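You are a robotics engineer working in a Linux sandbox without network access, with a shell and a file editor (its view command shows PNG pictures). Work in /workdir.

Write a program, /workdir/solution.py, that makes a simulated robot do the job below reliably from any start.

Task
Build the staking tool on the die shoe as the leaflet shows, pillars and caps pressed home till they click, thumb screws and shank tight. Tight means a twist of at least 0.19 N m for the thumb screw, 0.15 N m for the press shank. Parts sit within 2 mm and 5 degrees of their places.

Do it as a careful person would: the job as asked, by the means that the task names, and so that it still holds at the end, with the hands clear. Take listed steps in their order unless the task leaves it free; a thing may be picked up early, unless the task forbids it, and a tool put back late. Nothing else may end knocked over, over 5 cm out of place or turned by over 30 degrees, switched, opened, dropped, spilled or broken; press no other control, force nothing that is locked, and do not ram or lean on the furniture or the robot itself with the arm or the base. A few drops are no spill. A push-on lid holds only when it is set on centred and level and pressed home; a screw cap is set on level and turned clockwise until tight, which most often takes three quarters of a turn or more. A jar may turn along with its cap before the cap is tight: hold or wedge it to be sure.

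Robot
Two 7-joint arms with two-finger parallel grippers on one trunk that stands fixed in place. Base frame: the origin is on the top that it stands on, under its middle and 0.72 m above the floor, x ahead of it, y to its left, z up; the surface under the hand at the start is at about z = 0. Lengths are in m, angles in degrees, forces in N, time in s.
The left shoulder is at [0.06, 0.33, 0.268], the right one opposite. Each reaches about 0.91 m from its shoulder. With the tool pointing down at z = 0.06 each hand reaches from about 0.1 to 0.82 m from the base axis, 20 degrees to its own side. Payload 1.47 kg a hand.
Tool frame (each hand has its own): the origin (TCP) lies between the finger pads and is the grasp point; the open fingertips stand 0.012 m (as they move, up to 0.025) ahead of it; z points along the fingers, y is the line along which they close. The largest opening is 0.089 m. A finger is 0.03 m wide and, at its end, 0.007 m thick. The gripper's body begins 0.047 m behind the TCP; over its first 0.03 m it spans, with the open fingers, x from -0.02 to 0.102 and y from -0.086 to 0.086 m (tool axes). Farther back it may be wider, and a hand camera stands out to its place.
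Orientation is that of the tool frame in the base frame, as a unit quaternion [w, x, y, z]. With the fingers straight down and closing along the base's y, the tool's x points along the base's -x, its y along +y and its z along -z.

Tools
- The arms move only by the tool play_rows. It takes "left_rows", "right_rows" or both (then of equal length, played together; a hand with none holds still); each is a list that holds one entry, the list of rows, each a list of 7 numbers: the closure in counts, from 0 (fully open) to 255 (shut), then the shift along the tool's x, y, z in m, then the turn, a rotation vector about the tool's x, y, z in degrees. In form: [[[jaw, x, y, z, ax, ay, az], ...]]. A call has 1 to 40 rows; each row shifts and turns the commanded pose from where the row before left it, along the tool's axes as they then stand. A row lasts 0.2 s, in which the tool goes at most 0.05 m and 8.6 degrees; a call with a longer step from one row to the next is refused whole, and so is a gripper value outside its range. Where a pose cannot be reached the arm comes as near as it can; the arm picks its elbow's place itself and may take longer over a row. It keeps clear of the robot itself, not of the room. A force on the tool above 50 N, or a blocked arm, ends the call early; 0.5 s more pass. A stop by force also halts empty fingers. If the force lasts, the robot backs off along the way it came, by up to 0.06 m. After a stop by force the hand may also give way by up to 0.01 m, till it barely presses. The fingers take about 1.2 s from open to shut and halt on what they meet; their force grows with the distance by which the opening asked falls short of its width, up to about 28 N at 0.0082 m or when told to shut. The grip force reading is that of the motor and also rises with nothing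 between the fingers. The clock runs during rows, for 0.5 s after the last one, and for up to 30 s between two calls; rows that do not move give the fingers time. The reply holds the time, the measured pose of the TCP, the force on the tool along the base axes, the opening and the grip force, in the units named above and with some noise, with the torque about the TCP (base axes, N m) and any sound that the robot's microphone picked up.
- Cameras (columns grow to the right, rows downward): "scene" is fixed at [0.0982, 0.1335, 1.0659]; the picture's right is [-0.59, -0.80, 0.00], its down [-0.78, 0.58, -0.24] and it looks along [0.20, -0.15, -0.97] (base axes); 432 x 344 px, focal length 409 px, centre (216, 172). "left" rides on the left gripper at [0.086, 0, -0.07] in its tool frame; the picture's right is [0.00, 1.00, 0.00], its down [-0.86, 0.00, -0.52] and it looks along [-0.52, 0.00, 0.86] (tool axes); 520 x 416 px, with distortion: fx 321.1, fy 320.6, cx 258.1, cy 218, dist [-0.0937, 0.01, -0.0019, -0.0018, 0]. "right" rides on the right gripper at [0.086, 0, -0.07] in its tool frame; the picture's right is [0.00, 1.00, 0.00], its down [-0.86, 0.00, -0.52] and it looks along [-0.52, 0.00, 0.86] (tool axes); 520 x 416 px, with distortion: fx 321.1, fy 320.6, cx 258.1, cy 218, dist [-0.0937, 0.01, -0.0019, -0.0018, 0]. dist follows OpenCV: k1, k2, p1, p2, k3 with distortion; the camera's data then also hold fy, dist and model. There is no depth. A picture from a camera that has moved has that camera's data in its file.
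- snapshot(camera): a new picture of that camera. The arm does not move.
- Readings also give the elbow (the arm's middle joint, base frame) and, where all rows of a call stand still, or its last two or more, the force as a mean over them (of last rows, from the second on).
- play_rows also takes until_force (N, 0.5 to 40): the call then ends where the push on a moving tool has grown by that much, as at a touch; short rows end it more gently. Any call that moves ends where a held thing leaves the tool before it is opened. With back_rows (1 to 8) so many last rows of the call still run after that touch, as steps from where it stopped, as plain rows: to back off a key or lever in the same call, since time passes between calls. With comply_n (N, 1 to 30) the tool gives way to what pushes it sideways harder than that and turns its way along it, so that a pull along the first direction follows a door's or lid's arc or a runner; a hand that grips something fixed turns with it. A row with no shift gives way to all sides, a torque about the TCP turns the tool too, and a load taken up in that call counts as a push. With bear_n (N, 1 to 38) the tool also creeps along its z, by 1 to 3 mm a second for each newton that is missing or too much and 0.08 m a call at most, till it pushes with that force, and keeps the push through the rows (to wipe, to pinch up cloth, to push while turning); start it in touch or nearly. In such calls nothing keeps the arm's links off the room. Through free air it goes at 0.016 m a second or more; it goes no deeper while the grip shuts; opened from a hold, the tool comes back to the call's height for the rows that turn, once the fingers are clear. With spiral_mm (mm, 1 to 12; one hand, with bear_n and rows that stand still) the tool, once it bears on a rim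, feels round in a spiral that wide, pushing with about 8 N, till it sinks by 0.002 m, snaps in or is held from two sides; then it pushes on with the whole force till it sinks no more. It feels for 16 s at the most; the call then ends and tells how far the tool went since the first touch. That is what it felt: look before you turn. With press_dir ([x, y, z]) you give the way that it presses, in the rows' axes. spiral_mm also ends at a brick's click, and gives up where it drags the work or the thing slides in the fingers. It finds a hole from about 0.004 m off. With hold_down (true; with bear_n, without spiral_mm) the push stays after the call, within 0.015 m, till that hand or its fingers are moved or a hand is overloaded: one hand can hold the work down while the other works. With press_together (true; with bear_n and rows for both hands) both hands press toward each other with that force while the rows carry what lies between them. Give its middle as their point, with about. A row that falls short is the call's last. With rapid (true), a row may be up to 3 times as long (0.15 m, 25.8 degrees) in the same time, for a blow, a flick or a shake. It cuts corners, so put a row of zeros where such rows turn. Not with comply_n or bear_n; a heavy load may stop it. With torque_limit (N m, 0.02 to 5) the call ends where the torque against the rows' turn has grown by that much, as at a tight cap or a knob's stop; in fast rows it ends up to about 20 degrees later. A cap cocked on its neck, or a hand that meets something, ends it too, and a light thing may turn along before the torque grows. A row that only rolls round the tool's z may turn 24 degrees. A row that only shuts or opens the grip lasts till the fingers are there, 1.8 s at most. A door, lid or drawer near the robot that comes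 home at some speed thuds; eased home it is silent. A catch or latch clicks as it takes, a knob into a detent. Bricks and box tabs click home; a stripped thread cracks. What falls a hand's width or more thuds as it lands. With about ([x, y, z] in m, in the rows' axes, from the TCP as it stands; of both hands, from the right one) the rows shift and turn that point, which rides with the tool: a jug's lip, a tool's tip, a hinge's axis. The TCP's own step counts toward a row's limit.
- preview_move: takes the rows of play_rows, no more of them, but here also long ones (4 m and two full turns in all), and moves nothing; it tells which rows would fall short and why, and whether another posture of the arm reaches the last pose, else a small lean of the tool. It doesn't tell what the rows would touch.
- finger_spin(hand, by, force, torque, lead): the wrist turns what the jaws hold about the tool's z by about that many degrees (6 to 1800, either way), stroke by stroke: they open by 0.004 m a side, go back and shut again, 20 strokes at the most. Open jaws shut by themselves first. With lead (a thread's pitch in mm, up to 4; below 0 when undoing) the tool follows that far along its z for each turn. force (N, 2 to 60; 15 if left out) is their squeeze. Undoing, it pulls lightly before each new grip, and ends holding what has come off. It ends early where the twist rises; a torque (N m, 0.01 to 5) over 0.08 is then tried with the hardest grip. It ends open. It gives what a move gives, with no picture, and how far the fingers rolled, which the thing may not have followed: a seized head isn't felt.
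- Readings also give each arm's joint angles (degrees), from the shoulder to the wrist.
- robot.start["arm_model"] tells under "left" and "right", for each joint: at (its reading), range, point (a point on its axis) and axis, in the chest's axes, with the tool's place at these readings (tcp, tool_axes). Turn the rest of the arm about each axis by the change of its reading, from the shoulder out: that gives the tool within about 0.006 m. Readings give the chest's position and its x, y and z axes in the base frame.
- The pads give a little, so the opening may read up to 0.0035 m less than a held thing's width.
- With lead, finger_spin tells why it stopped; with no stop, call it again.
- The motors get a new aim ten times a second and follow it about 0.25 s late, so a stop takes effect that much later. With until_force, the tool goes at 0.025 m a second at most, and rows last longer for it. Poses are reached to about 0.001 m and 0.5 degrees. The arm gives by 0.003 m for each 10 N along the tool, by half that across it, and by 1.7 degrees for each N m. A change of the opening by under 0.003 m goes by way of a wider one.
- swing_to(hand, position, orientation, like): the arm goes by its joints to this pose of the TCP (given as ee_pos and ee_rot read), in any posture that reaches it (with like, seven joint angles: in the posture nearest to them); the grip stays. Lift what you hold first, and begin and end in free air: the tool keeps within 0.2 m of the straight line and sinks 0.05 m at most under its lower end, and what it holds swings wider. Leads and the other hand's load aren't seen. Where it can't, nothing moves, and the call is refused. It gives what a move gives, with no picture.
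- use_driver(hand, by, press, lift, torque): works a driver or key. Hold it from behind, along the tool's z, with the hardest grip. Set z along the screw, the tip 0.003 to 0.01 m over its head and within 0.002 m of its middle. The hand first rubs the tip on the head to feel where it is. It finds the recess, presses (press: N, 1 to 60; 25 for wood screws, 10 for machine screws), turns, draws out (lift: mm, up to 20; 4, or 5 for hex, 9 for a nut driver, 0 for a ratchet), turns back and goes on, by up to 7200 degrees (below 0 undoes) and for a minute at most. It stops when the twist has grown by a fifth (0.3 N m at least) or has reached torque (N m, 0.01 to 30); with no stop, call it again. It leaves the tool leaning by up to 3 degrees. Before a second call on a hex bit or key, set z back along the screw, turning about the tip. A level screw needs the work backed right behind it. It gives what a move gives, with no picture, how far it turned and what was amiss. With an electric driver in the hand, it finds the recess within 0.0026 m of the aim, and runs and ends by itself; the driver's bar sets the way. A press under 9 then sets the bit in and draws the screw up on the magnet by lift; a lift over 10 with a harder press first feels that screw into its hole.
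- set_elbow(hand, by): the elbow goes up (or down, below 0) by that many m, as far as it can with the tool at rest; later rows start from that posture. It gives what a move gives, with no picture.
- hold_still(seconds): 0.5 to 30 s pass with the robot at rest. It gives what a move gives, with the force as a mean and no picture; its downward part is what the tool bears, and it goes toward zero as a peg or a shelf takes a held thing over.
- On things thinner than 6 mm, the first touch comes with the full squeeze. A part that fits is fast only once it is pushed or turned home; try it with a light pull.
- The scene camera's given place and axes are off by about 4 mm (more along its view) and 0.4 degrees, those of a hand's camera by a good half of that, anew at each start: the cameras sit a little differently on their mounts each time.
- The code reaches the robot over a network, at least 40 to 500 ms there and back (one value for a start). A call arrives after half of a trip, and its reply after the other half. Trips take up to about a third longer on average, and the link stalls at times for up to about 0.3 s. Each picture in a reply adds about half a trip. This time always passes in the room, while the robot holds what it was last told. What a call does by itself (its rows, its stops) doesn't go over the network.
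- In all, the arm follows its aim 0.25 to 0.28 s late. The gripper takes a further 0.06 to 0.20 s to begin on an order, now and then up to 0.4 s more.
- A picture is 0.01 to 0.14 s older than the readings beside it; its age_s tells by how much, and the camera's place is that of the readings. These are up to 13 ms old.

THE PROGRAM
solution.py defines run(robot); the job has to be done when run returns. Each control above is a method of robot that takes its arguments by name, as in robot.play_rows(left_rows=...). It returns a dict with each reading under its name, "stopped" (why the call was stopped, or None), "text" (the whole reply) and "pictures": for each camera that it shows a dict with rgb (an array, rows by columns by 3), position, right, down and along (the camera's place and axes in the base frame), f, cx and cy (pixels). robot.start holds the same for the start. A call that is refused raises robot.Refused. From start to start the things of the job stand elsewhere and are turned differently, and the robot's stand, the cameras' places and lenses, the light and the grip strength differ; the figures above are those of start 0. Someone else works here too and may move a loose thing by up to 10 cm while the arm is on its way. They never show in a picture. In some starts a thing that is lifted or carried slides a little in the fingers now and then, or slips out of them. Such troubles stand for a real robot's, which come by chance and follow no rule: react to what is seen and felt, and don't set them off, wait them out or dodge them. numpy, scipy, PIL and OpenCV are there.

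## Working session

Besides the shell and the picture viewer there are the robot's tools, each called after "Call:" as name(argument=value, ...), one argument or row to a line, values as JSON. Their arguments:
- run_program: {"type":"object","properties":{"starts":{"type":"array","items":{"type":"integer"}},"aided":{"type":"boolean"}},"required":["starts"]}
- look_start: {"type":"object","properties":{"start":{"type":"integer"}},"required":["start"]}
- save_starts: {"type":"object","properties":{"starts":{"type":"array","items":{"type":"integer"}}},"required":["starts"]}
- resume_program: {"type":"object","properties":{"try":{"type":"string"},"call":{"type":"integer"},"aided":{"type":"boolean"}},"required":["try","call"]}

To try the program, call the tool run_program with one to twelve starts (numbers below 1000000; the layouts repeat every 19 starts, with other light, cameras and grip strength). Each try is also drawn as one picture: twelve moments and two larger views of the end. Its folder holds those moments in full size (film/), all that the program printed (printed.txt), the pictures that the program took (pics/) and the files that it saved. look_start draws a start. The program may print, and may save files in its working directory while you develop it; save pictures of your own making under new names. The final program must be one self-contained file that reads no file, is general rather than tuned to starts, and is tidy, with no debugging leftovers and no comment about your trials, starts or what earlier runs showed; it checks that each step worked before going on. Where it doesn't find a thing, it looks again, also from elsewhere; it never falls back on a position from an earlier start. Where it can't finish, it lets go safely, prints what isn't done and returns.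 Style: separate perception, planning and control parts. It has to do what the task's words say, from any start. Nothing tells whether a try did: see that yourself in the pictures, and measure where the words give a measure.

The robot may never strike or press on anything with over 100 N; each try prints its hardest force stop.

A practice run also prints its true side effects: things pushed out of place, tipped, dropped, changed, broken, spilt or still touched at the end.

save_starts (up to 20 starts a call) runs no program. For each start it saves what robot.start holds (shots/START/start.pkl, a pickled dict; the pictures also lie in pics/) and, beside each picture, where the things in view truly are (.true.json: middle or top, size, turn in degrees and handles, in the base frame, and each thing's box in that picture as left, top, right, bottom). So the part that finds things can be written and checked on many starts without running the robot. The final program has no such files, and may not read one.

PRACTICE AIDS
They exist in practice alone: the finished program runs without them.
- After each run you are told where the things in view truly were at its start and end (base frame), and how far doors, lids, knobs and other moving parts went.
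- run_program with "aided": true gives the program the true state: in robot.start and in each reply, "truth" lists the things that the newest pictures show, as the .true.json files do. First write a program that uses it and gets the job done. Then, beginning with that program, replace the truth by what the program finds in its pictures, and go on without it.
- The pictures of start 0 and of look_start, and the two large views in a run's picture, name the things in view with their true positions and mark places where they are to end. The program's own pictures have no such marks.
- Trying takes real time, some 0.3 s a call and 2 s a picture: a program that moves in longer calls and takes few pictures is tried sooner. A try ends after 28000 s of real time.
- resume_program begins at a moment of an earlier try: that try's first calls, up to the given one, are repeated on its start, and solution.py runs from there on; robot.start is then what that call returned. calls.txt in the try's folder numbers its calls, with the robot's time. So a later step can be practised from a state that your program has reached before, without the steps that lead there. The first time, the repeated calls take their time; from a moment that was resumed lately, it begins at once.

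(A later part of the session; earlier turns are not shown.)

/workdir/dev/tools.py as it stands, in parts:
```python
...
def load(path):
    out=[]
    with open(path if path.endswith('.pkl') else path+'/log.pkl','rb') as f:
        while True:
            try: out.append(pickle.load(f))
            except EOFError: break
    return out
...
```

```bash
cd /workdir; cat dev/src/15_body.py dev/src/20_vision.py
```

```text
# ==================================================================================================
# The robot's own shape
# ==================================================================================================

DOWN = pose(np.diag([-1.0, 1, -1]))
FULL_OPENING = 0.089
CAMERA_IN_TOOL = pose(np.array([[0, 1, 0], [-0.855, 0, -0.5187], [-0.5187, 0, 0.855]]).T, [0.086, 0, -0.07])


def tip_reach(opening):
    """How far the fingertips stand ahead of the TCP; the linkage carries them forward as they shut."""
    return np.sqrt(0.055 ** 2 - (0.0355 - (FULL_OPENING - opening) / 2) ** 2) - 0.030


def hand_boxes(opening):
    """The hand as boxes in the tool frame: rows of (low corner, high corner). Fingertips come first."""
    inner, tip = opening / 2 / MM, tip_reach(opening) / MM
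    fingers = [((-15, inner, tip - 12), (15, inner + 7, tip)),
               ((-15, inner, tip - 38), (15, inner + 11, tip - 12)),
               ((-16, inner, tip - 56), (16, inner + 19, tip - 38)),
               ((-18, 0, -80), (18, min(inner + 54, 87), tip - 54))]
    mirrored = [((x0, -y1, z0), (x1, -y0, z1)) for (x0, y0, z0), (x1, y1, z1) in fingers]
    body = [((-22, -56, -80), (36, 56, -47)), ((-40, -56, -160), (42, 56, -77)),
            ((70, -17, -105), (116, 17, -62)), ((36, -17, -135), (100, 17, -95))]
    return np.array([box for boxes in zip(fingers, mirrored) for box in boxes] + body) * MM


class Chain:
    """The kinematics of one arm, for many postures at once. Joint angles are in radians."""

    LINK_RADII = np.array([0.075, 0.075, 0.06, 0.05])

    def __init__(self, start, side):
        model, chest = start["arm_model"][side], np.array(start["chest position"])
        self.reference, self.limits = np.radians(model["at"]), np.radians(model["range"])
        self.pivots, self.axes = np.array(model["point"]) + chest, unit(np.array(model["axis"]))
        self.tool = pose(np.array(model["tool_axes"]).T, np.array(model["tcp"]) + chest)
        self.shoulder = self.pivots[1]
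        self.sense = np.sign(self.axes[0, 2])
        self.crosses = np.cross(np.eye(3), self.axes[:, None])

    def forward(self, postures):
        """The tool's frames, and the joints' pivots and axes."""
        angles = (postures - self.reference)[..., None, None]
        turns = np.eye(3) + np.sin(angles) * self.crosses + (1 - np.cos(angles)) * (self.crosses @ self.crosses)
        moves = pose(turns, self.pivots - (turns @ self.pivots[..., None])[..., 0])
        frames = np.stack(list(itertools.accumulate(np.moveaxis(moves, -3, 0), np.matmul)), axis=-3)
        pivots = (frames[..., :3, :3] @ self.pivots[..., None])[..., 0] + origin(frames)
        return frames[..., -1, :, :] @ self.tool, pivots, (frames[..., :3, :3] @ self.axes[..., None])[..., 0]

    def spine(self, postures):
        """Points along the arm from the shoulder to the back of the hand, joined by its links."""
        tool, pivots, _ = self.forward(postures)
        back = transform(tool, np.array([[0, 0, -0.27], [0, 0, -0.16]]))
        return np.concatenate([pivots[..., [1, 3, 5], :], back], axis=-2)

    def solids(self, posture, tool, opening):
        """The arm as (solid, frame) pairs."""
        ball = np.vstack([np.eye(3), -np.eye(3), unit(box_corners(*[(-1, 1)] * 3))])
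        spine = self.spine(posture)
        links = [np.vstack([a + radius * ball, b + radius * ball]) for a, b, radius in zip(spine, spine[1:], self.LINK_RADII)]
        links.append(np.vstack([ring(0.07, 0), ring(0.07, self.shoulder[2])]) + self.shoulder * [1, 1, 0])
        return ([(Solid(corners), np.eye(4)) for corners in links]
                + [(Solid(box_corners(*box.T)), tool) for box in hand_boxes(opening)])


POLE = Solid(np.vstack([ring(0.052, 0), ring(0.052, 0.06)]))


# ==================================================================================================
# Perception: cameras and pictures
# ==================================================================================================

WIDTH, HEIGHT, FOCAL = 572, 464, 320.0
PRINCIPAL = np.array([WIDTH - 1, HEIGHT - 1]) / 2
MAT_COLOUR = np.array([49.0, 100.0, 79.0])

# Ranges of red/green, blue/green and green relative to the mat, in a picture balanced on the mat.
COLOUR_RANGES = {
    TABLE: [((0.30, 0.68), (0.68, 0.92), (0.25, 1.7)), ((1.02, 1.16), (0.68, 0.86), (0.8, 3.0))],
    BLACK: [((0.82, 1.20), (0.85, 1.20), (0.05, 1.0))],
    STEEL: [((0.82, 1.08), (0.86, 1.10), (0.60, 4.0))],
    GOLD: [((0.95, 1.50), (0.10, 0.58), (0.30, 4.0))],
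    YELLOW: [((1.02, 1.35), (0.10, 0.50), (0.70, 4.0))],
    RED: [((1.50, 4.00), (0.70, 1.30), (0.05, 2.0))],
    BLUE: [((0.25, 0.85), (1.10, 2.50), (0.05, 2.2))],
    WOOD: [((1.02, 1.18), (0.66, 0.84), (0.90, 3.5))],
}
DARK_FLOOR = 6.0
COLOUR_LOW, COLOUR_STEP, COLOUR_BINS = np.array([-1.4, -2.0, -2.6]), np.array([0.04, 0.04, 0.2]), (72, 76, 21)


def colour_table():
    """For each named colour and each colour code: how well they agree, from 0 to 1."""
    codes = np.indices(COLOUR_BINS).reshape(3, -1).T
    values = COLOUR_LOW + (codes + 0.5) * COLOUR_STEP

    def within(ranges):
        low, high = np.log(ranges).T
        beyond = np.maximum(0, np.maximum(low - values, values - high)) / [0.09, 0.08, 0.25]
        return np.exp(-0.5 * (beyond ** 2).sum(axis=1))

    table = [np.max([within(ranges) for ranges in COLOUR_RANGES[colour]], axis=0) for colour in range(MOTLEY)]
    return np.array(table + [1 - within(COLOUR_RANGES[TABLE][0])], np.float32)


AGREEMENT = colour_table()


class Camera:
    """A hand camera: its lens, its colour balance and the error of its mount."""

    def __init__(self, picture):
        lens = np.array([[picture["f"], 0, picture["cx"]], [0, picture["fy"], picture["cy"]], [0, 0, 1]])
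        ideal = np.array([[FOCAL, 0, PRINCIPAL[0]], [0, FOCAL, PRINCIPAL[1]], [0, 0, 1]])
        self.maps = cv2.initUndistortRectifyMap(lens, np.array(picture["dist"]), None, ideal,
                                                (WIDTH, HEIGHT), cv2.CV_32FC1)
        rows, columns = picture["rgb"].shape[:2]
        u, v = (part[::2, ::2] for part in self.maps)
        self.blind = (u < 3) | (u > columns - 4) | (v < 3) | (v > rows - 4)
        self.mount = np.eye(4)
        self.mat_colours = []

    def balance(self, rgb):
        """Gains that bring the mat, as this camera has seen it so far, to its standard colour."""
        pixels = rgb[::4, ::4].reshape(-1, 3).astype(float)
        red, green, blue = pixels.T
        mat = pixels[(green > 30) & (red < 0.72 * green) & (blue < 0.98 * green) & (blue > 0.55 * green)]
        if len(mat) > 0.1 * len(pixels):
            self.mat_colours.append(np.median(mat, axis=0))
        return MAT_COLOUR / np.median(self.mat_colours or [MAT_COLOUR], axis=0)


class View:
    """One picture, with maps of its colours and edges and a drawing of what is known to be in it."""

    RAYS = np.dstack([(np.indices((HEIGHT, WIDTH))[::-1, ::2, ::2].transpose(1, 2, 0) + 0.5 - PRINCIPAL) / FOCAL,
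                      np.ones((HEIGHT // 2, WIDTH // 2))]).astype(np.float32)

    def __init__(self, picture, camera, robot_solids):
        self.camera, self.robot_solids = camera, robot_solids
        axes = np.column_stack([picture["right"], picture["down"], picture["along"]])
        self.nominal = pose(Rotation.from_matrix(axes).as_matrix(), picture["position"])
        self.image = cv2.remap(picture["rgb"], *camera.maps, cv2.INTER_CUBIC, borderMode=cv2.BORDER_REPLICATE)
        self.gains = camera.balance(picture["rgb"]).astype(np.float32)
        balanced = cv2.GaussianBlur(self.image * self.gains, (0, 0), 0.7)
        self.codes = self._colour_codes(balanced)
        self.edges = self._edge_map(balanced)
        self.depth = self.expected = None

    @staticmethod
    def _colour_codes(balanced):
        red, green, blue = cv2.split(np.log(balanced + DARK_FLOOR))
        mat = np.log(MAT_COLOUR + DARK_FLOOR)
        values = (red - green, blue - green, green - mat[1])
        bins = [np.clip((value - low) / step, 0, count - 1).astype(np.int32)
                for value, low, step, count in zip(values, COLOUR_LOW, COLOUR_STEP, COLOUR_BINS)]
        return np.ravel_multi_index(bins, COLOUR_BINS).astype(np.int32)

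    @staticmethod
    def _edge_map(balanced):
        """Thin edges of like strength, as cosine and sine of twice the angle of their normals."""
        tones = cv2.GaussianBlur(np.sqrt(balanced + DARK_FLOOR), (0, 0), 0.6)
        dx, dy = (cv2.Sobel(tones, cv2.CV_32F, *order, scale=1 / 8) for order in ((1, 0), (0, 1)))
        channels = np.ones((1, 3), np.float32)
        cosine, sine = cv2.transform(dx * dx - dy * dy, channels), cv2.transform(2 * dx * dy, channels)
        power = cv2.magnitude(cosine, sine)
        scale = 127 / (cv2.dilate(power, np.ones((5, 5), np.uint8)) + 0.03)
        return cv2.merge([cosine * scale, sine * scale]).astype(np.int8)

    @property
    def frame(self):
        return self.nominal @ self.camera.mount

    @staticmethod
    def pixels(points):
        """Where points given in the camera's frame appear."""
        return FOCAL * points[..., :2] / np.maximum(points[..., 2:], 0.01) + PRINCIPAL

    def project(self, points):
        local = transform(inverse(self.frame), points)
        return self.pixels(local), local[..., 2]

    def look_up(self, points, tolerance):
        """Pixel indices of points in the camera's frame, and whether nothing known hides them."""
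        spots = self.pixels(points) + 0.5
        columns = np.clip(spots[..., 0], 0, WIDTH - 1).astype(np.intp)
        rows = np.clip(spots[..., 1], 0, HEIGHT - 1).astype(np.intp)
        coarse = (rows >> 1) * (WIDTH // 2) + (columns >> 1)
        free = (points[..., 2] < self.depth.take(coarse) + tolerance) & (points[..., 2] > 0.03)
        return rows * WIDTH + columns, coarse, free

    def draw(self, things):
        """Draws the robot and these things afresh as what the picture is expected to show."""
        self.depth = np.full(self.camera.blind.shape, 9, np.float32)
        self.expected = np.full(self.camera.blind.shape, TABLE, np.uint8)
        for solid, frame in self.robot_solids:
            self._draw_solid(solid, frame)
        self.depth = cv2.erode(self.depth, np.ones((3, 3), np.uint8))
        self.expected[self.depth < 9] = MOTLEY
        self.depth[self.camera.blind] = -1
        self.depth[[0, -1]] = self.depth[:, [0, -1]] = -1
        for thing in things:
            self.add(thing)

    def add(self, thing):
        for solid in thing.shape.solids:
            self._draw_solid(solid, thing.frame)

    def _draw_solid(self, solid, frame):
        placed = inverse(self.frame) @ frame
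        corners = transform(placed, solid.corners)
        if corners[:, 2].max() < 0.02:
            return
        spots = np.clip(self.pixels(corners) / 2, 0, [WIDTH // 2, HEIGHT // 2])
        (left, top), (right, bottom) = spots.min(axis=0).astype(int), np.ceil(spots.max(axis=0)).astype(int)
        if left == right or top == bottom:
            return
        window = np.s_[top:bottom + 1, left:right + 1]
        normals = solid.planes[:, :3] @ placed[:3, :3].T
        gaps = (normals @ origin(placed) - solid.planes[:, 3]).astype(np.float32)
        slopes = np.tensordot(normals.astype(np.float32), self.RAYS[window], (1, 2))
        crossings = gaps[:, None, None] / np.where(slopes == 0, np.float32(1e-9), slopes)
        enter = np.where(slopes < 0, crossings, -9).max(axis=0)
        leave = np.where(slopes >= 0, crossings, 9).min(axis=0)
        hit = (enter > 0.02) & (enter < leave) & (enter < self.depth[window])
        self.depth[window][hit], self.expected[window][hit] = enter[hit], solid.colour

    def unexplained(self, colour):
        """Half-size map of how much better a colour suits each pixel than what is expected there."""
        codes = self.codes[::2, ::2]
        return (AGREEMENT[colour].take(codes) - AGREEMENT[self.expected, codes]) * (self.depth > 0)


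# ==================================================================================================
# Perception: fitting shapes to pictures
# ==================================================================================================

Fit = namedtuple("Fit", "frame support quality")

ON_SURFACE = np.diag([1.0, 1, 0, 0, 0, 1])
ANY_WAY = np.eye(6)


def evidence(shape, frames, views):
    """How much the views speak for the shape at each frame, and how much of it they could see.

    Colours count where they differ from what would be seen without it, edges where they run as its
    own do. Steel that mirrors the table has no colour of its own. A full view counts about 1.
    """
    support, cover = np.zeros((2, len(frames)))
    for view in views:
        spots, depths = view.project(origin(frames))
        margin = FOCAL * shape.radius / np.maximum(depths, 0.01)
        near = (np.abs(spots - PRINCIPAL) < PRINCIPAL + margin[:, None]).all(axis=1) & (depths > 0)
        if not near.any():
            continue
        camera = inverse(view.frame)
        spun, skin_seen, edges_seen = shape.face(frames[near], origin(view.frame))
        placed = (camera @ spun).astype(np.float32)
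        rotations = np.swapaxes(placed[:, :3, :3], 1, 2)
        for gain, weight in (_skin_evidence(shape, view, placed, rotations, skin_seen, camera[:3, 2]),
                             _edge_evidence(shape, view, placed, rotations, edges_seen)):
            support[near] += (gain * weight).sum(axis=1) / 2
            cover[near] += weight.sum(axis=1) / 2
    return support, cover


def _skin_evidence(shape, view, placed, rotations, seen, up):
    skin = shape.skin
    points = transform(placed, skin.points.astype(np.float32))
    normals = skin.normals.astype(np.float32) @ rotations
    toward = -points / np.sqrt(np.einsum("nmk,nmk->nm", points, points))[..., None]
    facing = np.einsum("nmk,nmk->nm", normals, toward)
    mirrors_table = (skin.colours == STEEL) & (2 * facing * (normals @ up) - toward @ up < 0.2)
    fine, coarse, free = view.look_up(points, 2 * MM)
    codes = view.codes.take(fine)
    own, other = AGREEMENT[skin.colours, codes], AGREEMENT[view.expected.take(coarse), codes]
    weight = np.maximum(facing, 0) * (seen & free & ~mirrors_table) * (skin.areas / shape.mean_area)
    return own * (2 - other) - 1, weight


def _edge_samples(shape, placed, rotations):
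    """The edge samples in the camera's frame, and their spans across the line of sight."""
    points = transform(placed, shape.edges.points.astype(np.float32))
    spans = shape.edges.spans.astype(np.float32) @ rotations
    return points, spans[..., :2] - points[..., :2] * (spans[..., 2:] / np.maximum(points[..., 2:], 0.01))


def _edge_evidence(shape, view, placed, rotations, seen):
    points, spans = _edge_samples(shape, placed, rotations)
    fine, _, free = view.look_up(points, 2 * MM)
    du, dv = spans[..., 0], spans[..., 1]
    length = np.hypot(du, dv) + 1e-9
    edges = view.edges.reshape(-1, 2).take(fine, axis=0)
    match = (edges[..., 0] * (dv * dv - du * du) - edges[..., 1] * (2 * du * dv)) / (127 * length * length)
    return 1.6 * np.maximum(match, -0.1) - 0.3, length * (seen & free) / (6 * np.sqrt(shape.mean_area))


def climb(shape, frames, views, freedom, reach, rng, rounds=8, tries=24):
    """Improves each frame by random steps that shrink from the given reach to a millimetre."""
    lever = np.repeat([1, 1.2 / shape.radius], 3)
    support = evidence(shape, frames, views)[0]
    for size in np.geomspace(reach, 0.7 * MM, rounds):
        steps = (rng.normal(size=(len(frames), tries, 6)) * lever * size) @ freedom.T
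        trials = nudge(frames[:, None], steps * rng.uniform(0.2, 1, (len(frames), tries, 1)))
        scores = evidence(shape, trials.reshape(-1, 4, 4), views)[0].reshape(len(frames), tries)
        best = np.arange(len(frames)), scores.argmax(axis=1)
        frames = np.where((scores[best] > support)[:, None, None], trials[best], frames)
        support = np.maximum(scores[best], support)
    return frames, support


def edge_equations(shape, frame, view, reach, tolerance=2 * MM):
    """Matches the shape's edges with the picture's, up to reach pixels off.

    Returns weighted linear equations for a nudge of the shape and for one of the camera in its own
    frame, and the misses in pixels that they are to make good.
    """
    camera = view.frame
    spun, _, seen = shape.face(frame[None], origin(camera))
    placed = inverse(camera) @ spun
    points, spans = (array[0] for array in _edge_samples(shape, placed, np.swapaxes(placed[:, :3, :3], 1, 2)))
    keep = seen[0] & view.look_up(points, tolerance)[2]
    points, spans = points[keep], spans[keep]
    if not len(points):
        return np.zeros((0, 6)), np.zeros((0, 6)), np.zeros(0)
    normals = unit(spans[:, ::-1] * [-1, 1])
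    offsets = np.arange(-reach - 1.5, reach + 1.6, 0.5)
    spots = (view.pixels(points)[:, None] + offsets[:, None] * normals[:, None]).astype(np.float32)
    along = (normals[:, None, ::-1] * [-1, 1]).astype(np.float32)
    lines = sum(cv2.remap(view.image, spots + step * along, None, cv2.INTER_CUBIC) * view.gains for step in (-1, 0, 1))
    slopes = np.linalg.norm(lines[:, 4:] + lines[:, 3:-1] - lines[:, 1:-3] - lines[:, :-4], axis=2) / 9
    before, middle, after = slopes[:, :-2], slopes[:, 1:-1], slopes[:, 2:]
    offsets = offsets[3:-3]
    appeal = np.sqrt(middle) * ((middle >= before) & (middle > after)) / (1 + (1.5 * offsets / reach) ** 2)
    best = np.arange(len(points)), appeal.argmax(axis=1)
    bend = np.minimum(before[best] - 2 * middle[best] + after[best], -1e-6)
    misses = offsets[best[1]] + np.clip(0.25 * (before[best] - after[best]) / bend, -0.25, 0.25)
    extent = FOCAL * np.linalg.norm(spans, axis=1) / points[:, 2]
    weights = (appeal[best] > 0) * middle[best] ** 2 / (middle[best] ** 2 + 16) * np.minimum(extent / 8, 1)
    weights = np.sqrt(weights) / (1 + (2.5 * misses / reach) ** 2)
    pulls = FOCAL * np.c_[normals, -(normals * points[:, :2]).sum(axis=1) / points[:, 2]] / points[:, 2:]
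    turns = np.cross(points - origin(placed[0]), pulls)
    for_shape = np.c_[pulls @ camera[:3, :3].T, turns @ camera[:3, :3].T]
    for_camera = -np.c_[pulls, np.cross(points, pulls)]
    return for_shape * weights[:, None], for_camera * weights[:, None], misses * weights


def refine(shape, frame, views, freedom, doubt=3 * MM):
    """Settles a frame that is nearly right on the edges in the views, and rates it."""
    spread = freedom * np.repeat([doubt, doubt / shape.radius], 3)
    moved = np.zeros(6)
    for reach in (4, 3, 2, 2, 1.5):
        equations = [edge_equations(shape, nudge(frame, spread @ moved), view, reach) for view in views]
        slopes = np.vstack([equation[0] for equation in equations]) @ spread
        misses = np.concatenate([equation[2] for equation in equations])
        moved = moved + np.linalg.solve(slopes.T @ slopes + np.eye(6), slopes.T @ misses - moved)
    return rate(shape, nudge(frame, spread @ moved), views)


def rate(shape, frame, views):
    support, cover = (value[0] for value in evidence(shape, frame[None], views))
    return Fit(frame, support, support / (cover + 0.05))


def guesses(shape, views, rotations, lifts, rng):
    """Frames of the shape that would account for unexplained pixels of its colour.

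    Each of the rotations is given a random spot of the shape's skin, laid on the ray of a random
    such pixel, where the shape's lowest point is at the matching lift.
    """
    eyes, rays, chances = [], [], []
    for view in views:
        mask = (view.unexplained(shape.colour) > 0.5).astype(np.uint8)
        mask = cv2.morphologyEx(mask, cv2.MORPH_OPEN, np.ones((2, 2), np.uint8))
        labels, stats = cv2.connectedComponentsWithStats(mask)[1:3]
        areas = stats[labels[mask > 0], cv2.CC_STAT_AREA]
        usual = shape.mean_area * (FOCAL / 2 / origin(view.frame)[2]) ** 2
        rays.append(View.RAYS[mask > 0] @ view.frame[:3, :3].T)
        eyes.append(np.tile(origin(view.frame), (len(areas), 1)))
        chances.append(np.minimum(1, 8 * areas / usual) / np.maximum(areas, usual / 8) * (rays[-1][:, 2] < -0.1))
    eyes, rays, chances = np.vstack(eyes), np.vstack(rays), np.concatenate(chances)
    if not chances.any():
        return np.zeros((0, 4, 4))
    picks = rng.choice(len(rays), len(rotations), p=chances / chances.sum())
    eyes, rays = eyes[picks], rays[picks]
    skin = shape.skin
    spun, seen, _ = shape.face(rotations @ shift(np.zeros(3)), np.array([0, 0, 1.0]))
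    upward = np.maximum(spun[:, 2, :3] @ skin.normals.T, 0.02) * seen * skin.areas * (skin.colours == shape.colour)
    spots = skin.points[(upward * rng.exponential(size=upward.shape) ** -1).argmax(axis=1)]
    spots = np.einsum("nij,nj->ni", spun[:, :3, :3], spots)
    heights = lifts + shape.depth_below(rotations) + spots[:, 2]
    return pose(rotations[:, :3, :3], eyes + rays * ((heights - eyes[:, 2]) / rays[:, 2])[:, None] - spots)


def distinct(shape, frames, support, count):
    """The best supported frames that are not much alike."""
    marks = transform(frames, np.array([Z if isinstance(shape, Turned) else X + Y, np.zeros(3)]) * shape.radius)
    chosen, open_ = [], support > 0
    while open_.any() and len(chosen) < count:
        chosen.append(np.where(open_, support, -np.inf).argmax())
        open_ &= np.linalg.norm(marks - marks[chosen[-1]], axis=2).max(axis=1) > 0.6 * shape.radius
    return frames[chosen]


def search(shape, views, rng, within, rests=None, lifts=(0.0,), count=2):
    """Fits of the shape to what is unexplained in the views, best first.

    It lies in one of the rests at one of the lifts or, with no rests, in any way at any lift.
    within(points) tells the places that are of interest.
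    """
    number = 600 * len(rests) * len(lifts) if rests else 6000
    if rests:
        rotations = turn(Z, rng.uniform(0, 360, number)) @ np.array(rests)[rng.integers(len(rests), size=number)]
    else:
        rotations = pose(Rotation.random(number, rng).as_matrix())
    frames = guesses(shape, views, rotations, rng.choice(lifts, number), rng)
    frames = frames[within(origin(frames))]
    support = np.concatenate([evidence(shape, frames[at:at + 300], views)[0] for at in range(0, len(frames) + 1, 300)])
    frames = distinct(shape, frames, support - np.min(support, initial=0), 10 + 5 * count)
    if not len(frames):
        return []
    freedom = ON_SURFACE if rests else ANY_WAY
    frames, support = climb(shape, frames, views, freedom, 0.3 * shape.radius, rng, rounds=6 if rests else 12, tries=16)
    frames = distinct(shape, frames, support, 2 + 2 * count)
    if len(frames):
        frames = climb(shape, frames, views, freedom, 0.15 * shape.radius, rng, rounds=6 if rests else 14)[0]
    return sorted((refine(shape, frame, views, freedom) for frame in frames), key=lambda fit: -fit.support)


def calibrate(things, views):
    """Adjusts the cameras' mounts and the places of things on the table until all edges agree."""
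    cameras = list(dict.fromkeys(view.camera for view in views))
    first = 6 * len(cameras)
    stiffness = np.concatenate([np.repeat([1 / (2 * MM), 1 / np.radians(0.25)], 3)] * len(cameras)) ** 2
    for reach in (6, 5, 4, 3, 3, 2, 2, 1.5, 1.5):
        size = first + 3 * len(things)
        normal, wanted = np.eye(size), np.zeros(size)
        normal[range(first), range(first)] = stiffness
        wanted[:first] = -stiffness * np.concatenate([twist_between(np.eye(4), camera.mount) for camera in cameras])
        for view, (number, thing) in itertools.product(views, enumerate(things)):
            for_shape, for_camera, misses = edge_equations(thing.shape, thing.frame, view, reach, 8 * MM)
            slopes = np.c_[for_camera, for_shape[:, [0, 1, 5]]]
            unknowns = np.r_[6 * cameras.index(view.camera) + np.arange(6), first + 3 * number + np.arange(3)]
            normal[np.ix_(unknowns, unknowns)] += slopes.T @ slopes
            wanted[unknowns] += slopes.T @ misses
        steps = np.linalg.solve(normal, wanted)
        for camera, step in zip(cameras, steps[:first].reshape(-1, 6)):
            camera.mount = camera.mount @ nudge(np.eye(4), step)
        for thing, (dx, dy, spin) in zip(things, steps[first:].reshape(-1, 3)):
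            thing.frame = nudge(thing.frame, np.array([dx, dy, 0, 0, 0, spin]))
```

```bash
cd /workdir; cat dev/off.py dev/tools.py dev/build.py dev/rec.py tmp/t1.py; cat tmp/mech.py; cat dev/base0.py; ls runs/007_start1 runs/008_start0 runs/008_start0/* | head -80
```

```text
import sys,time,pickle; sys.path.insert(0,'/workdir/dev')
from lib import *
from tools import load,grid,save
np.set_printoptions(precision=2,suppress=True,linewidth=160)
def quat(q): return Rotation.from_quat([q[1],q[2],q[3],q[0]]).as_matrix()
def views_of(log,cams=None,sel=None):
    st=log[0][2]; ch={s:Chain(st,s) for s in ('left','right')}
    cams=cams or {s:Camera(st['pictures'][s]) for s in ch}
    out=[]; last=st
    for i,(n,k,r) in enumerate(log):
        if 'left_ee_pos' in r or 'right_ee_pos' in r: last={**last,**r}
        if n=='snapshot' and k['camera']!='scene' and (sel is None or i in sel):
            sol=[]
            for s in ch: sol+=ch[s].solids(np.radians(last[s+'_joint angles']),pose(quat(last[s+'_ee_rot']),last[s+'_ee_pos']),last[s+'_opening'])
            v=View(r['pictures'][k['camera']],cams[k['camera']],sol); v.i=i; v.truth=r.get('truth',[]); v.last=last; v.side=k['camera']; out.append(v)
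    return out,cams
def overlay(v,things,scale=1,col=(255,0,255),shade=False):
    im=cv2.resize(v.image,None,fx=scale,fy=scale,interpolation=cv2.INTER_CUBIC)
    if shade:
        m=cv2.resize(((v.expected==MOTLEY)|(v.depth<0)).astype(np.uint8),im.shape[1::-1],interpolation=cv2.INTER_NEAREST)>0
        im[m]=(im[m]*0.7+np.array([60,0,60])).astype(np.uint8)
    for t in things:
        spun,_,seen=t.shape.face(t.frame[None],origin(v.frame))
        P=transform(spun[0],t.shape.edges.points)[seen[0]]
        uv,d=v.project(P)
        for (a,b),z in zip((uv+0.5)*scale-0.5,d):
            if z>0.03 and 0<=a<im.shape[1]-1 and 0<=b<im.shape[0]-1: im[int(round(b)),int(round(a))]=col
    return im
def crop(v,things,centre,half=0.04,out=260,**k):
    uv,d=v.project(np.array([centre])); h=half*FOCAL/d[0]; s=out/(2*h)
    M=np.array([[s,0,out/2-s*uv[0,0]],[0,s,out/2-s*uv[0,1]]])
    im=cv2.warpAffine(v.image,M,(out,out),flags=cv2.INTER_CUBIC)
    for t in things:
        spun,_,seen=t.shape.face(t.frame[None],origin(v.frame))
        q,_=v.project(transform(spun[0],t.shape.edges.points)[seen[0]])
        for a,b in q@M[:,:2].T+M[:,2]:
            if 0<=a<out-1 and 0<=b<out-1: im[int(round(b)),int(round(a))]=(255,0,255)
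    return im
def alltruth(log,name):
    return np.array(sorted({tuple(t['centre'])+(t['tilt'],t['yaw']) for n,k,r in log for t in r.get('truth',[]) if t['name']==name})).reshape(-1,5)
import pickle, numpy as np, cv2, json, glob, os
def load(path):
    out=[]
    with open(path if path.endswith('.pkl') else path+'/log.pkl','rb') as f:
        while True:
            try: out.append(pickle.load(f))
            except EOFError: break
    return out
def pics(log):
    return [(i,c,p) for i,(n,k,r) in enumerate(log) for c,p in r.get('pictures',{}).items()]
def proj(p,X):
    R=np.array([p['right'],p['down'],p['along']]); c=(np.asarray(X)-p['position'])@R.T
    x=c[...,0]/c[...,2]; y=c[...,1]/c[...,2]
    k1,k2,p1,p2,_=p.get('dist',np.zeros(5)); r=x*x+y*y; g=1+k1*r+k2*r*r
    return np.stack([p['f']*(x*g+2*p1*x*y+p2*(r+2*x*x))+p['cx'],p.get('fy',p['f'])*(y*g+p1*(r+2*y*y)+2*p2*x*y)+p['cy']],-1)
def ortho(p,c,z,w,h,res,yaw=0):
    a=np.radians(yaw); ex=np.array([np.cos(a),np.sin(a),0]); ey=np.array([-np.sin(a),np.cos(a),0])
    u,v=np.meshgrid(np.arange(-w/2,w/2,res),np.arange(-h/2,h/2,res))
    X=np.array([c[0],c[1],z])-u[...,None]*ey-v[...,None]*ex
    q=proj(p,X).astype(np.float32)
    return cv2.remap(p['rgb'],q[...,0],q[...,1],cv2.INTER_CUBIC)
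def save(path,rgb): cv2.imwrite(path,np.ascontiguousarray(rgb[:,:,::-1]))
def grid(ims,cols):
    ims=list(ims)
    h=max(i.shape[0] for i in ims); w=max(i.shape[1] for i in ims)
    ims=[cv2.copyMakeBorder(i,0,h-i.shape[0],0,w-i.shape[1],0) for i in ims]
    while len(ims)%cols: ims.append(ims[0]*0)
    return np.vstack([np.hstack(ims[r:r+cols]) for r in range(0,len(ims),cols)])
def plane(p,o,eu,ev,ur,vr,res,gridmm=10,gain=1.0):
    """Picture p seen on the plane o+u*eu+v*ev (v up), with a grid."""
    u,v=np.meshgrid(np.arange(ur[0],ur[1],res),np.arange(vr[1],vr[0],-res))
    X=np.array(o)+u[...,None]*np.array(eu)+v[...,None]*np.array(ev)
    q=proj(p,X).astype(np.float32)
    im=cv2.remap(p['rgb'],q[...,0],q[...,1],cv2.INTER_CUBIC)
    im=(255*(im/255.)**(1/gain)).astype(np.uint8)
    ov=im.copy()
    if gridmm:
        for a in range(int(np.ceil(ur[0]*1000/gridmm))*gridmm,int(ur[1]*1000)+1,gridmm):
            x=int(round((a/1000-ur[0])/res)); cv2.line(ov,(x,0),(x,9999),(255,0,0) if a==0 else (255,255,0),1)
            if a%(2*gridmm)==0: cv2.putText(im,str(a),(x+1,10),0,0.35,(255,0,255),1); cv2.putText(ov,str(a),(x+1,10),0,0.35,(255,0,255),1)
        for a in range(int(np.ceil(vr[0]*1000/gridmm))*gridmm,int(vr[1]*1000)+1,gridmm):
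            y=int(round((vr[1]-a/1000)/res)); cv2.line(ov,(0,y),(9999,y),(255,0,0) if a==0 else (255,255,0),1)
            if a%(2*gridmm)==0: cv2.putText(im,str(a),(1,y-1),0,0.35,(255,0,255),1); cv2.putText(ov,str(a),(1,y-1),0,0.35,(255,0,255),1)
    return cv2.addWeighted(im,0.72,ov,0.28,0)
def corr(p,m):
    from scipy.spatial.transform import Rotation as Rot
    m=np.array(m)*np.array([1e-3]*3+[np.pi/180]*3)
    R=np.array([p['right'],p['down'],p['along']]).T
    R2=R@Rot.from_rotvec(m[3:6]).as_matrix()
    q=dict(p); q['position']=p['position']+R@m[:3]; q['right'],q['down'],q['along']=R2.T
    return q
M0={'left':[1.488,3.228,2.4,0.042,0.053,0.705],'right':[-1.979,1.816,0.346,-0.001,0.075,0.714]}
import sys,glob
src=sorted(glob.glob('/workdir/dev/src/*.py'))
out=sys.argv[1] if len(sys.argv)>1 else '/workdir/dev/lib.py'
text=''.join(open(f).read() for f in src).rstrip()+'\n'
for extra in sys.argv[2:]: text+='\n\n'+open(extra).read()
open(out,'w').write(text)
class Rec:
    """Logs all calls and replies to log.pkl in the run folder."""
    def __init__(s,robot):
        s._r=robot; s.start=robot.start; s.Refused=robot.Refused
        s._f=open('log.pkl','wb'); s._dump('start',{},robot.start)
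    def _dump(s,n,k,rep):
        pickle.dump((n,k,rep),s._f); s._f.flush()
    def __getattr__(s,n):
        f=getattr(s._r,n)
        def g(**k):
            rep=f(**k); s._dump(n,k,rep); return rep
        return g
import sys; sys.path.insert(0,'/workdir/dev')
from off import *
s=int(sys.argv[1]); log=load(f'runs/007_start{s}')
t=time.time(); V,cams=views_of(log); print('views',len(V),time.time()-t)
t=time.time()
for v in V: v.draw([])
print('draw',time.time()-t)
rng=np.random.default_rng(0)
inside=lambda p:(p[:,0]>0.0)&(p[:,0]<0.72)&(abs(p[:,1])<0.68)
things=[]
for shape,n in [(RACK,1),(SHOE,1),(LEAFLET,1),(BACKING,1),(PLATE,1),(SPRING,2),(ANVIL,1),(SCREW,2),(POST,2),(CAP,2),(SHANK,1),(PILLAR,2),(PUNCH,2),(DOWEL,2)]:
    t=time.time()
    fits=search(shape,V,rng,inside,shape.rests,lifts=(0.004,) if shape is PILLAR else (0.,),count=n)
    print(shape.name,'%.1fs'%(time.time()-t),' | '.join('%s t%.0f s%.2f q%.2f'%((origin(f.frame)*1000).round(),angle_between(f.frame[:3,2],Z),f.support,f.quality) for f in fits[:n+2]))
    tr=alltruth(log,shape.name)
    if len(tr): print('     truth',(tr[:,:4]*[1000,1000,1000,1]).tolist())
    k=0
    for f in fits:
        if k<n and all(np.linalg.norm(origin(f.frame)-o.position)>0.012 for o in things):
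            things.append(Thing(shape,f.frame)); k+=1
            for v in V: v.add(things[-1])
    if shape is PLATE:
        t=time.time(); calibrate([x for x in things if x.shape is not LEAFLET],V); print('cal',time.time()-t,[twist_between(np.eye(4),c.mount)*np.repeat([1000,57.3],3) for c in cams.values()])
        for v in V: v.draw(things)
pickle.dump(([(t.shape.name,t.frame) for t in things],{k:c.mount for k,c in cams.items()}),open(f'tmp/things{s}.pkl','wb'))
save('tmp/m.png',grid([overlay(V[i],things,shade=True) for i in (0,1,6,11,12,13,14,17,18)],3))
def run(robot):
    robot,L,Rr=setup(robot)
    s=int(os.getcwd().split('start')[-1]); d=D[s]
    import sys; sys.stdout=open('out.txt','w',buffering=1)
    pil=min(d['guide pillar'],key=lambda a:a[1]); S=np.array([pil[0]-0.105,pil[1]-0.285,0])
    off={0:0,2:0,5:0.001,6:0.0015,16:0.001,3:0,1:0}[s]*np.array([0.7,0.7,0])
    park=lambda A: swing(A,[0.25,0.62 if A is L else -0.62,0.32],rz(90 if A is L else -90)@DOWN)
    park(L); park(Rr); cur=None
    # name, k, y, length, width, grip depth, entry z, expected bottom z
    steps=[('dowel pin',0,-23,30,8,9,20,2),('dowel pin',1,23,30,8,9,20,2),('anvil block',0,0,16,40,11,36,20),
      ('stop post',0,-47,58,15,14,20,2),('stop post',1,47,58,15,14,20,2),('guide pillar',0,-72,92,16,20,20,2),('guide pillar',1,72,92,16,20,20,2),
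      ('die spring',0,-72,48,26,16,98,20),('die spring',1,72,48,26,16,98,20),('punch plate',0,0,12,44,9,98,66),('backing plate',0,0,16,44,11,90,78),
      ('thumb screw',0,-33,39,24,9,96,76),('thumb screw',1,33,39,24,9,96,76),('press shank',0,0,55,24,14,96,90),('pillar cap',0,-72,15,24,10,98,84),('pillar cap',1,72,15,24,10,98,84)]
    for name,k,y,ln,w,gd,ze,zb in steps:
        y,ln,w,gd,ze,zb=np.array([y,ln,w,gd,ze,zb])/1000
        print('=====',name,k)
        if len(d.get(name,[]))<=k or d[name][k][4]>20: print('skip'); continue
        c=np.array(d[name][k][:3]); box=w>0.03
        A=L if c[1]>0 else Rr
        if np.hypot(c[0]-0.06,abs(c[1])-0.33)<0.215: A=Rr if A is L else L
        sg=1 if A is L else -1
        if cur is not None and cur is not A: park(cur)
        cur=A
        yaw=90*sg
        if box: yaw=d[name][k][3]; yaw=(yaw-90*sg+90)%180-90+90*sg
        if name=='guide pillar': yaw=90*sg
        R=rz(yaw)@DOWN; p=c+[0,0,ln/2-gd+tipz(w)]
        grip(A,jawfor(w+0.014))
        if not swing(A,[p[0],p[1],0.2],R): continue
        t=truth(A.snap(),name,c)
        if t:
            c=np.array(t['centre']); p=c+[0,0,ln/2-gd+tipz(w)]
            if t['tilt']>10: print('tilted',t); continue
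        fine(A,p+[0,0,0.04],R); A.go(p,R,step=0.01,until_force=8); fine(A,p,R,n=2)
        grip(A,255); st(A,'shut'); hold=A.p-c; hold[2]=A.p[2]-(c[2]-ln/2)
        if A.rep[A.side+'_opening']<w-0.004: grip(A,0); A.go([p[0],p[1],0.2],R); continue
        zt=0.125+hold[2]
        rep=A.go([p[0],p[1],zt],R,step=0.02)
        R2=rz(90*sg)@DOWN; hold[:2]=(R2@R.T@hold)[:2]
        goal=S+[0,y,0]+hold+off
        if not rep['stopped']: rep=A.go([goal[0],goal[1],zt],R2,step=0.025)
        if rep['stopped']: st(A,'LOST'); grip(A,0); continue
        fine(A,goal+[0,0,ze+0.008],R2,step=0.015); st(A,'hover')
        t=truth(A.snap(),name,A.p); print('in hand',t and (R2.T@(np.array(t['centre'])-A.p)*1000,t['tilt'],t['yaw']),'expected',R2.T@(np.array([0,0,ln/2])-hold)*1000)
        if t and abs(t['centre'][2]-ln/2+hold[2]-A.p[2])>0.0012: hold[2]=A.p[2]-t['centre'][2]+ln/2; goal[2]=hold[2]
        def rep_(tag): st(A,tag+' zb=%.1f'%((A.p[2]-hold[2])*1000))
        A.go(goal+[0,0,zb-0.003],R2,step=0.004,until_force=6); rep_('down')
        still=[[255,0,0,0,0,0,0]]
        A.play(still*6,bear_n=8); rep_('bear8')
        if A.p[2]-hold[2]>ze-0.006 and name not in ('press shank',):
            A.play(still*4,bear_n=12,spiral_mm=4); rep_('spiral'); print(A.rep['text'][:600])
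        if name in ('guide pillar','pillar cap'):
            for f in (15,22,30,38):
                A.play(still*8,bear_n=f); rep_('bear%d'%f)
                if 'click' in str(A.rep.get('heard')): break
        if name in ('thumb screw','press shank'):
            for i in range(3):
                A.upd(robot.finger_spin(hand=A.side,by=1800,force=25,torque=0.3,lead=1.0 if name=='thumb screw' else 1.5)); rep_('spin'); print(A.rep['text'][:900])
                if 'twist' in A.rep['text']: break
        grip(A,jawfor(w+0.010)); rep_('open')
        A.go(A.p+[0,0,0.05],R2,step=0.015); A.go([A.p[0],A.p[1],0.2],R2)
        t=truth(A.snap(),name,S+[0,y,0.05]); print('RESULT',name,t and ((np.array(t['centre'])-S)*1000,t['tilt'],t['yaw'],t['foot_top_z']))
    park(cur)
    for yaw,pitch in ((-90,55),(180,50),(0,35)):
        swing(Rr,*viewpose(S+[0,0,0.06],0.22,yaw,pitch)); r=Rr.snap()
    print(r['truth'])
import numpy as np, cv2, time, os, pickle
from scipy.spatial.transform import Rotation as Rot
np.set_printoptions(precision=4, suppress=True)
DOWN = np.diag([-1.,1,-1])
def rz(d): return Rot.from_euler('z',d,degrees=True).as_matrix()
def ry(d): return Rot.from_euler('y',d,degrees=True).as_matrix()
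def rx(d): return Rot.from_euler('x',d,degrees=True).as_matrix()
def q2m(q): return Rot.from_quat([q[1],q[2],q[3],q[0]]).as_matrix()
def m2q(m):
    q=Rot.from_matrix(m).as_quat(); return [float(q[3]),float(q[0]),float(q[1]),float(q[2])]
class Arm:
    def __init__(s,robot,side):
        s.r=robot; s.side=side; s.jaw=0; s.upd(robot.start)
    def upd(s,rep):
        s.rep=rep
        s.p=np.array(rep[s.side+'_ee_pos']); s.R=q2m(rep[s.side+'_ee_rot'])
        return rep
    def rows(s,p,R,step=0.04,turn=8,jaw=None):
        p=np.array(p,float)
        if jaw is not None: s.jaw=jaw
        rv=Rot.from_matrix(s.R.T@R).as_rotvec(degrees=True)
        n=int(max(1,np.ceil(np.linalg.norm(p-s.p)/step),np.ceil(np.linalg.norm(rv)/turn)))
        rows=[]; Rc=s.R.copy(); dR=Rot.from_rotvec(rv/n,degrees=True).as_matrix()
        for i in range(n):
            rows.append([int(s.jaw)]+list(map(float,Rc.T@(p-s.p)/n))+list(map(float,rv/n))); Rc=Rc@dR
        return rows
    def play(s,rows,**k):
        return s.upd(s.r.play_rows(**{s.side+'_rows':[rows]},**k))
    def go(s,p,R=None,step=0.04,turn=8,jaw=None,**k):
        R=s.R if R is None else R
        rows=s.rows(p,R,step,turn,jaw)
        for i in range(0,len(rows),40):
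            rep=s.play(rows[i:i+40],**k)
            if rep['stopped']: break
        print('go',s.side,np.array(p),'err mm',(s.p-p)*1000,'deg',Rot.from_matrix(s.R@R.T).as_rotvec(degrees=True),rep['stopped'],rep['time_s'],rep[s.side+'_joint angles'])
        return rep
    def snap(s):
        return s.r.snapshot(camera=s.side)
CAM=np.array([0.086,0,-0.07])
runs/008_start0/calls.txt
runs/008_start0/film.png
runs/008_start0/log.pkl
runs/008_start0/out.txt
runs/008_start0/printed.txt
runs/008_start0/solution.py

runs/007_start1:
calls.txt
film
film.png
log.pkl
pics
printed.txt
solution.py

runs/008_start0:
calls.txt
film
film.png
log.pkl
out.txt
pics
printed.txt
solution.py

runs/008_start0/film:
00_0s.png
01_36s.png
02_60s.png
03_96s.png
04_120s.png
05_172s.png
06_216s.png
07_301s.png
08_373s.png
09_628s.png
10_813s.png
11_998s.png

runs/008_start0/pics:
000_left.json
000_left.png
000_right.json
000_right.png
000_scene.json
000_scene.png
006_left.json
006_left.png
027_left.json
027_left.png
035_left.json
035_left.png
038_left.json
038_left.png
056_left.json
056_left.png
063_left.json
063_left.png
068_right.json
068_right.png
086_right.json
086_right.png
093_right.json
093_right.png
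097_right.json
097_right.png
113_right.json
113_right.png
120_right.json
120_right.png
125_left.json
125_left.png
143_left.json
143_left.png
150_left.json
150_left.png
153_left.json
153_left.png
166_left.json
```

View /workdir/start0/pics/000_scene.png

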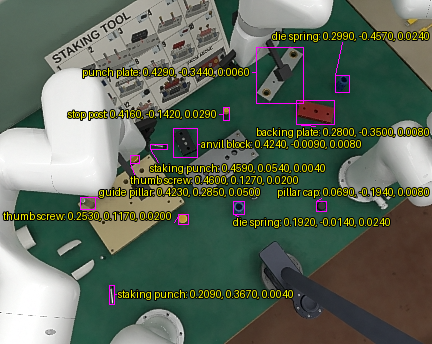

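View /workdir/start0/pics/000_left.png

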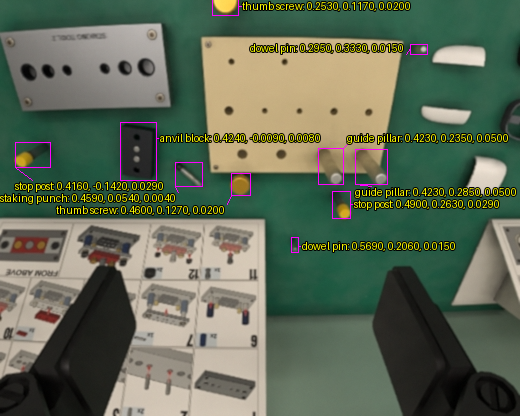

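```bash
cd /workdir; cat tmp/summ.py; python - <<'E'
import json,glob,collections
for s in range(19):
    d={}
    for f in glob.glob(f'shots/{s}/pics/*.true.json'):
        j=json.load(open(f))
        L=j if isinstance(j,list) else j.get('things',j)
        for t in L:
            d[(t['name'],tuple(t.get('centre',t.get('top',[0,0,0]))))]=t
    ab={'dowel pin':'D','stop post':'O','guide pillar':'P','die spring':'S','staking punch':'U','thumb screw':'T','press shank':'K','pillar cap':'C','anvil block':'A','punch plate':'L','backing plate':'B'}
    print(s,' '.join('%s(%d,%d%s)'%(ab.get(n,n[:6]),c[0]*1000,c[1]*1000,',t%d'%t['tilt'] if t.get('tilt',0)>5 else '') for (n,c),t in sorted(d.items()) if n in ab))
E
```

```text
import json, collections, numpy as np
d=collections.defaultdict(list)
for i in range(19):
    t=json.load(open(f'shots/{i}/pics/000_scene.true.json'))['things']
    for x in t: d[x['name']].append((i,x))
for k,v in d.items():
    c=np.array([x['centre'] for i,x in v])
    print(k,len(v),'x',c[:,0].min(),c[:,0].max(),'y',c[:,1].min(),c[:,1].max(), set(tuple(x['size']) for i,x in v), set(a for i,x in v for a in x))
    cc=collections.defaultdict(list)
    for i,x in v: cc[(x['tilt'],x['centre'][2],tuple(x['foot_top_z']))].append(i)
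    for a,b in cc.items(): print('     ',a,b)
for i,x in d['leaflet']: print(i,x)
for i,x in d['guide pillar']: print(i,x['centre'],end='; ')
0 A(424,-9) B(280,-350) S(192,-14) S(299,-457) D(295,333) D(569,206) P(423,235) P(423,285) C(69,-194) L(429,-344) U(209,367,t86) U(459,54,t86) O(416,-142) O(490,263) T(253,117) T(460,127)
1 A(406,-64) B(379,35) S(304,34) D(240,376) D(593,366) P(423,485) P(423,535) C(214,71) K(490,397,t90) L(505,-200) U(201,208,t86) U(452,149,t86) O(205,448) O(557,560) T(377,253) T(430,234)
2 A(219,-8) B(353,-177) S(251,-336) S(396,-406) D(127,149) D(450,159) P(423,335) P(423,385) C(204,-77) L(545,-240) U(129,251,t86) U(376,82,t86) O(429,66) O(478,-35) T(207,135) T(478,100)
3 A(346,173) B(96,83) S(259,-219) S(369,-16) D(381,451) P(323,435) P(323,485) C(307,-31) C(360,-306) L(409,-177) U(396,479,t86) U(471,519,t86) O(143,164) O(391,385) T(65,166) T(387,344)
4 A(121,77) B(197,-308) S(232,-64) S(430,111) P(373,385) P(373,435) C(246,-162) C(288,-314) K(352,151,t90) L(365,-86) U(358,190,t86) U(442,294,t86) O(405,275) O(419,187) T(136,191) T(208,308)
5 A(285,-343) B(137,129) S(115,-58) S(283,-21) D(383,89) P(373,435) P(373,485) C(328,-198) C(345,87) K(397,576) L(367,-108) U(401,26,t86) U(428,122,t86) O(434,359) T(268,268,t73)
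6 A(348,-227) B(136,-187) S(423,-265) S(505,-261) D(452,300) D(455,162) P(423,235) P(423,285) C(144,-74) L(400,-365) U(372,-77,t86) U(412,335,t86) O(169,178) O(469,-137) T(234,83) T(310,-154)
7 B(387,-158) S(296,-151) S(474,-150) D(461,441) D(501,86) P(423,335) P(423,385) C(116,-189) C(581,-199) L(339,-354) U(507,299,t86) U(552,358,t86) O(237,108) O(460,49) T(243,280) T(508,439)
8 A(172,-264) S(274,-386) S(370,-461) D(433,149) D(523,133) P(373,185) P(373,235) C(183,-189) K(438,-207) L(382,-219) U(346,-78,t86) U(426,-75,t86) T(156,-27) T(333,271)
9 A(188,-113) B(242,-486) S(173,-315) S(317,-394) D(455,229) P(423,235) P(423,285) C(358,-456) C(530,-291) L(442,-339) U(401,63,t86) U(468,13,t86) O(189,-40) O(195,207) T(237,49) T(406,-107)
10 A(536,-293) B(281,-377) S(83,-223) S(380,-47) D(407,-9) P(373,285) P(373,335) C(291,-200) C(351,104) L(416,-200) U(385,458,t86) U(460,298,t86) O(85,205) O(566,333) T(118,4) T(211,102)
11 A(480,-222) B(164,-72) S(232,-238) S(302,-350) D(344,186) D(467,348) P(373,385) P(373,435) C(429,52) L(391,-88) U(187,532,t86) U(543,288,t86) O(340,140) O(355,41) T(165,31) T(173,182)
12 A(98,85) B(286,-310) S(306,-97) S(395,-157) D(402,150) D(409,302) P(373,385) P(373,435) C(387,-75) L(429,-302) U(152,182,t86) U(153,324,t86) O(363,138) O(393,90) T(205,47) T(215,181)
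13 A(214,-190) B(445,-3) S(379,-362) S(400,-152) P(423,335) P(423,385) C(276,-186) C(553,-244) K(456,-53) L(467,-214) U(445,142,t86) U(516,328,t86) O(258,194) O(497,75) T(243,16) T(354,418)
14 A(452,125) B(453,16) S(355,43) D(255,478) D(497,214) P(423,485) P(423,535) C(140,15) C(209,-100) L(472,-137) U(240,286,t86) U(513,473,t86) O(376,213) O(377,274) T(200,284) T(462,529)
15 A(296,-126) B(441,43) S(352,-230) S(384,-87) D(247,229) D(265,158) P(423,335) P(423,385) C(305,-194) L(465,-209) U(536,290,t86) U(549,399,t86) O(179,272) O(479,169) T(418,154) T(475,208)
16 A(195,-276) B(143,-522) S(224,-108) S(446,-503) D(203,-10) D(477,50) P(423,135) P(423,185) C(229,-516) L(394,-309) U(401,-142,t86) U(457,113,t86) O(240,255) O(505,256) T(254,-235) T(564,133)
17 A(273,-113) B(218,-269) S(131,-187) S(391,164) D(444,284) P(373,435) P(373,485) C(82,7) C(437,-179) L(416,38) U(184,284,t86) U(362,214,t86) O(318,442) O(327,102) T(158,72) T(501,461)
18 A(136,-144) B(314,36) S(300,-329) S(466,-262) D(354,445) D(416,468) P(323,385) P(323,435) C(118,102) L(242,-142) U(223,223,t86) U(333,531,t86) O(385,196) O(395,73) T(306,223) T(341,160)
```

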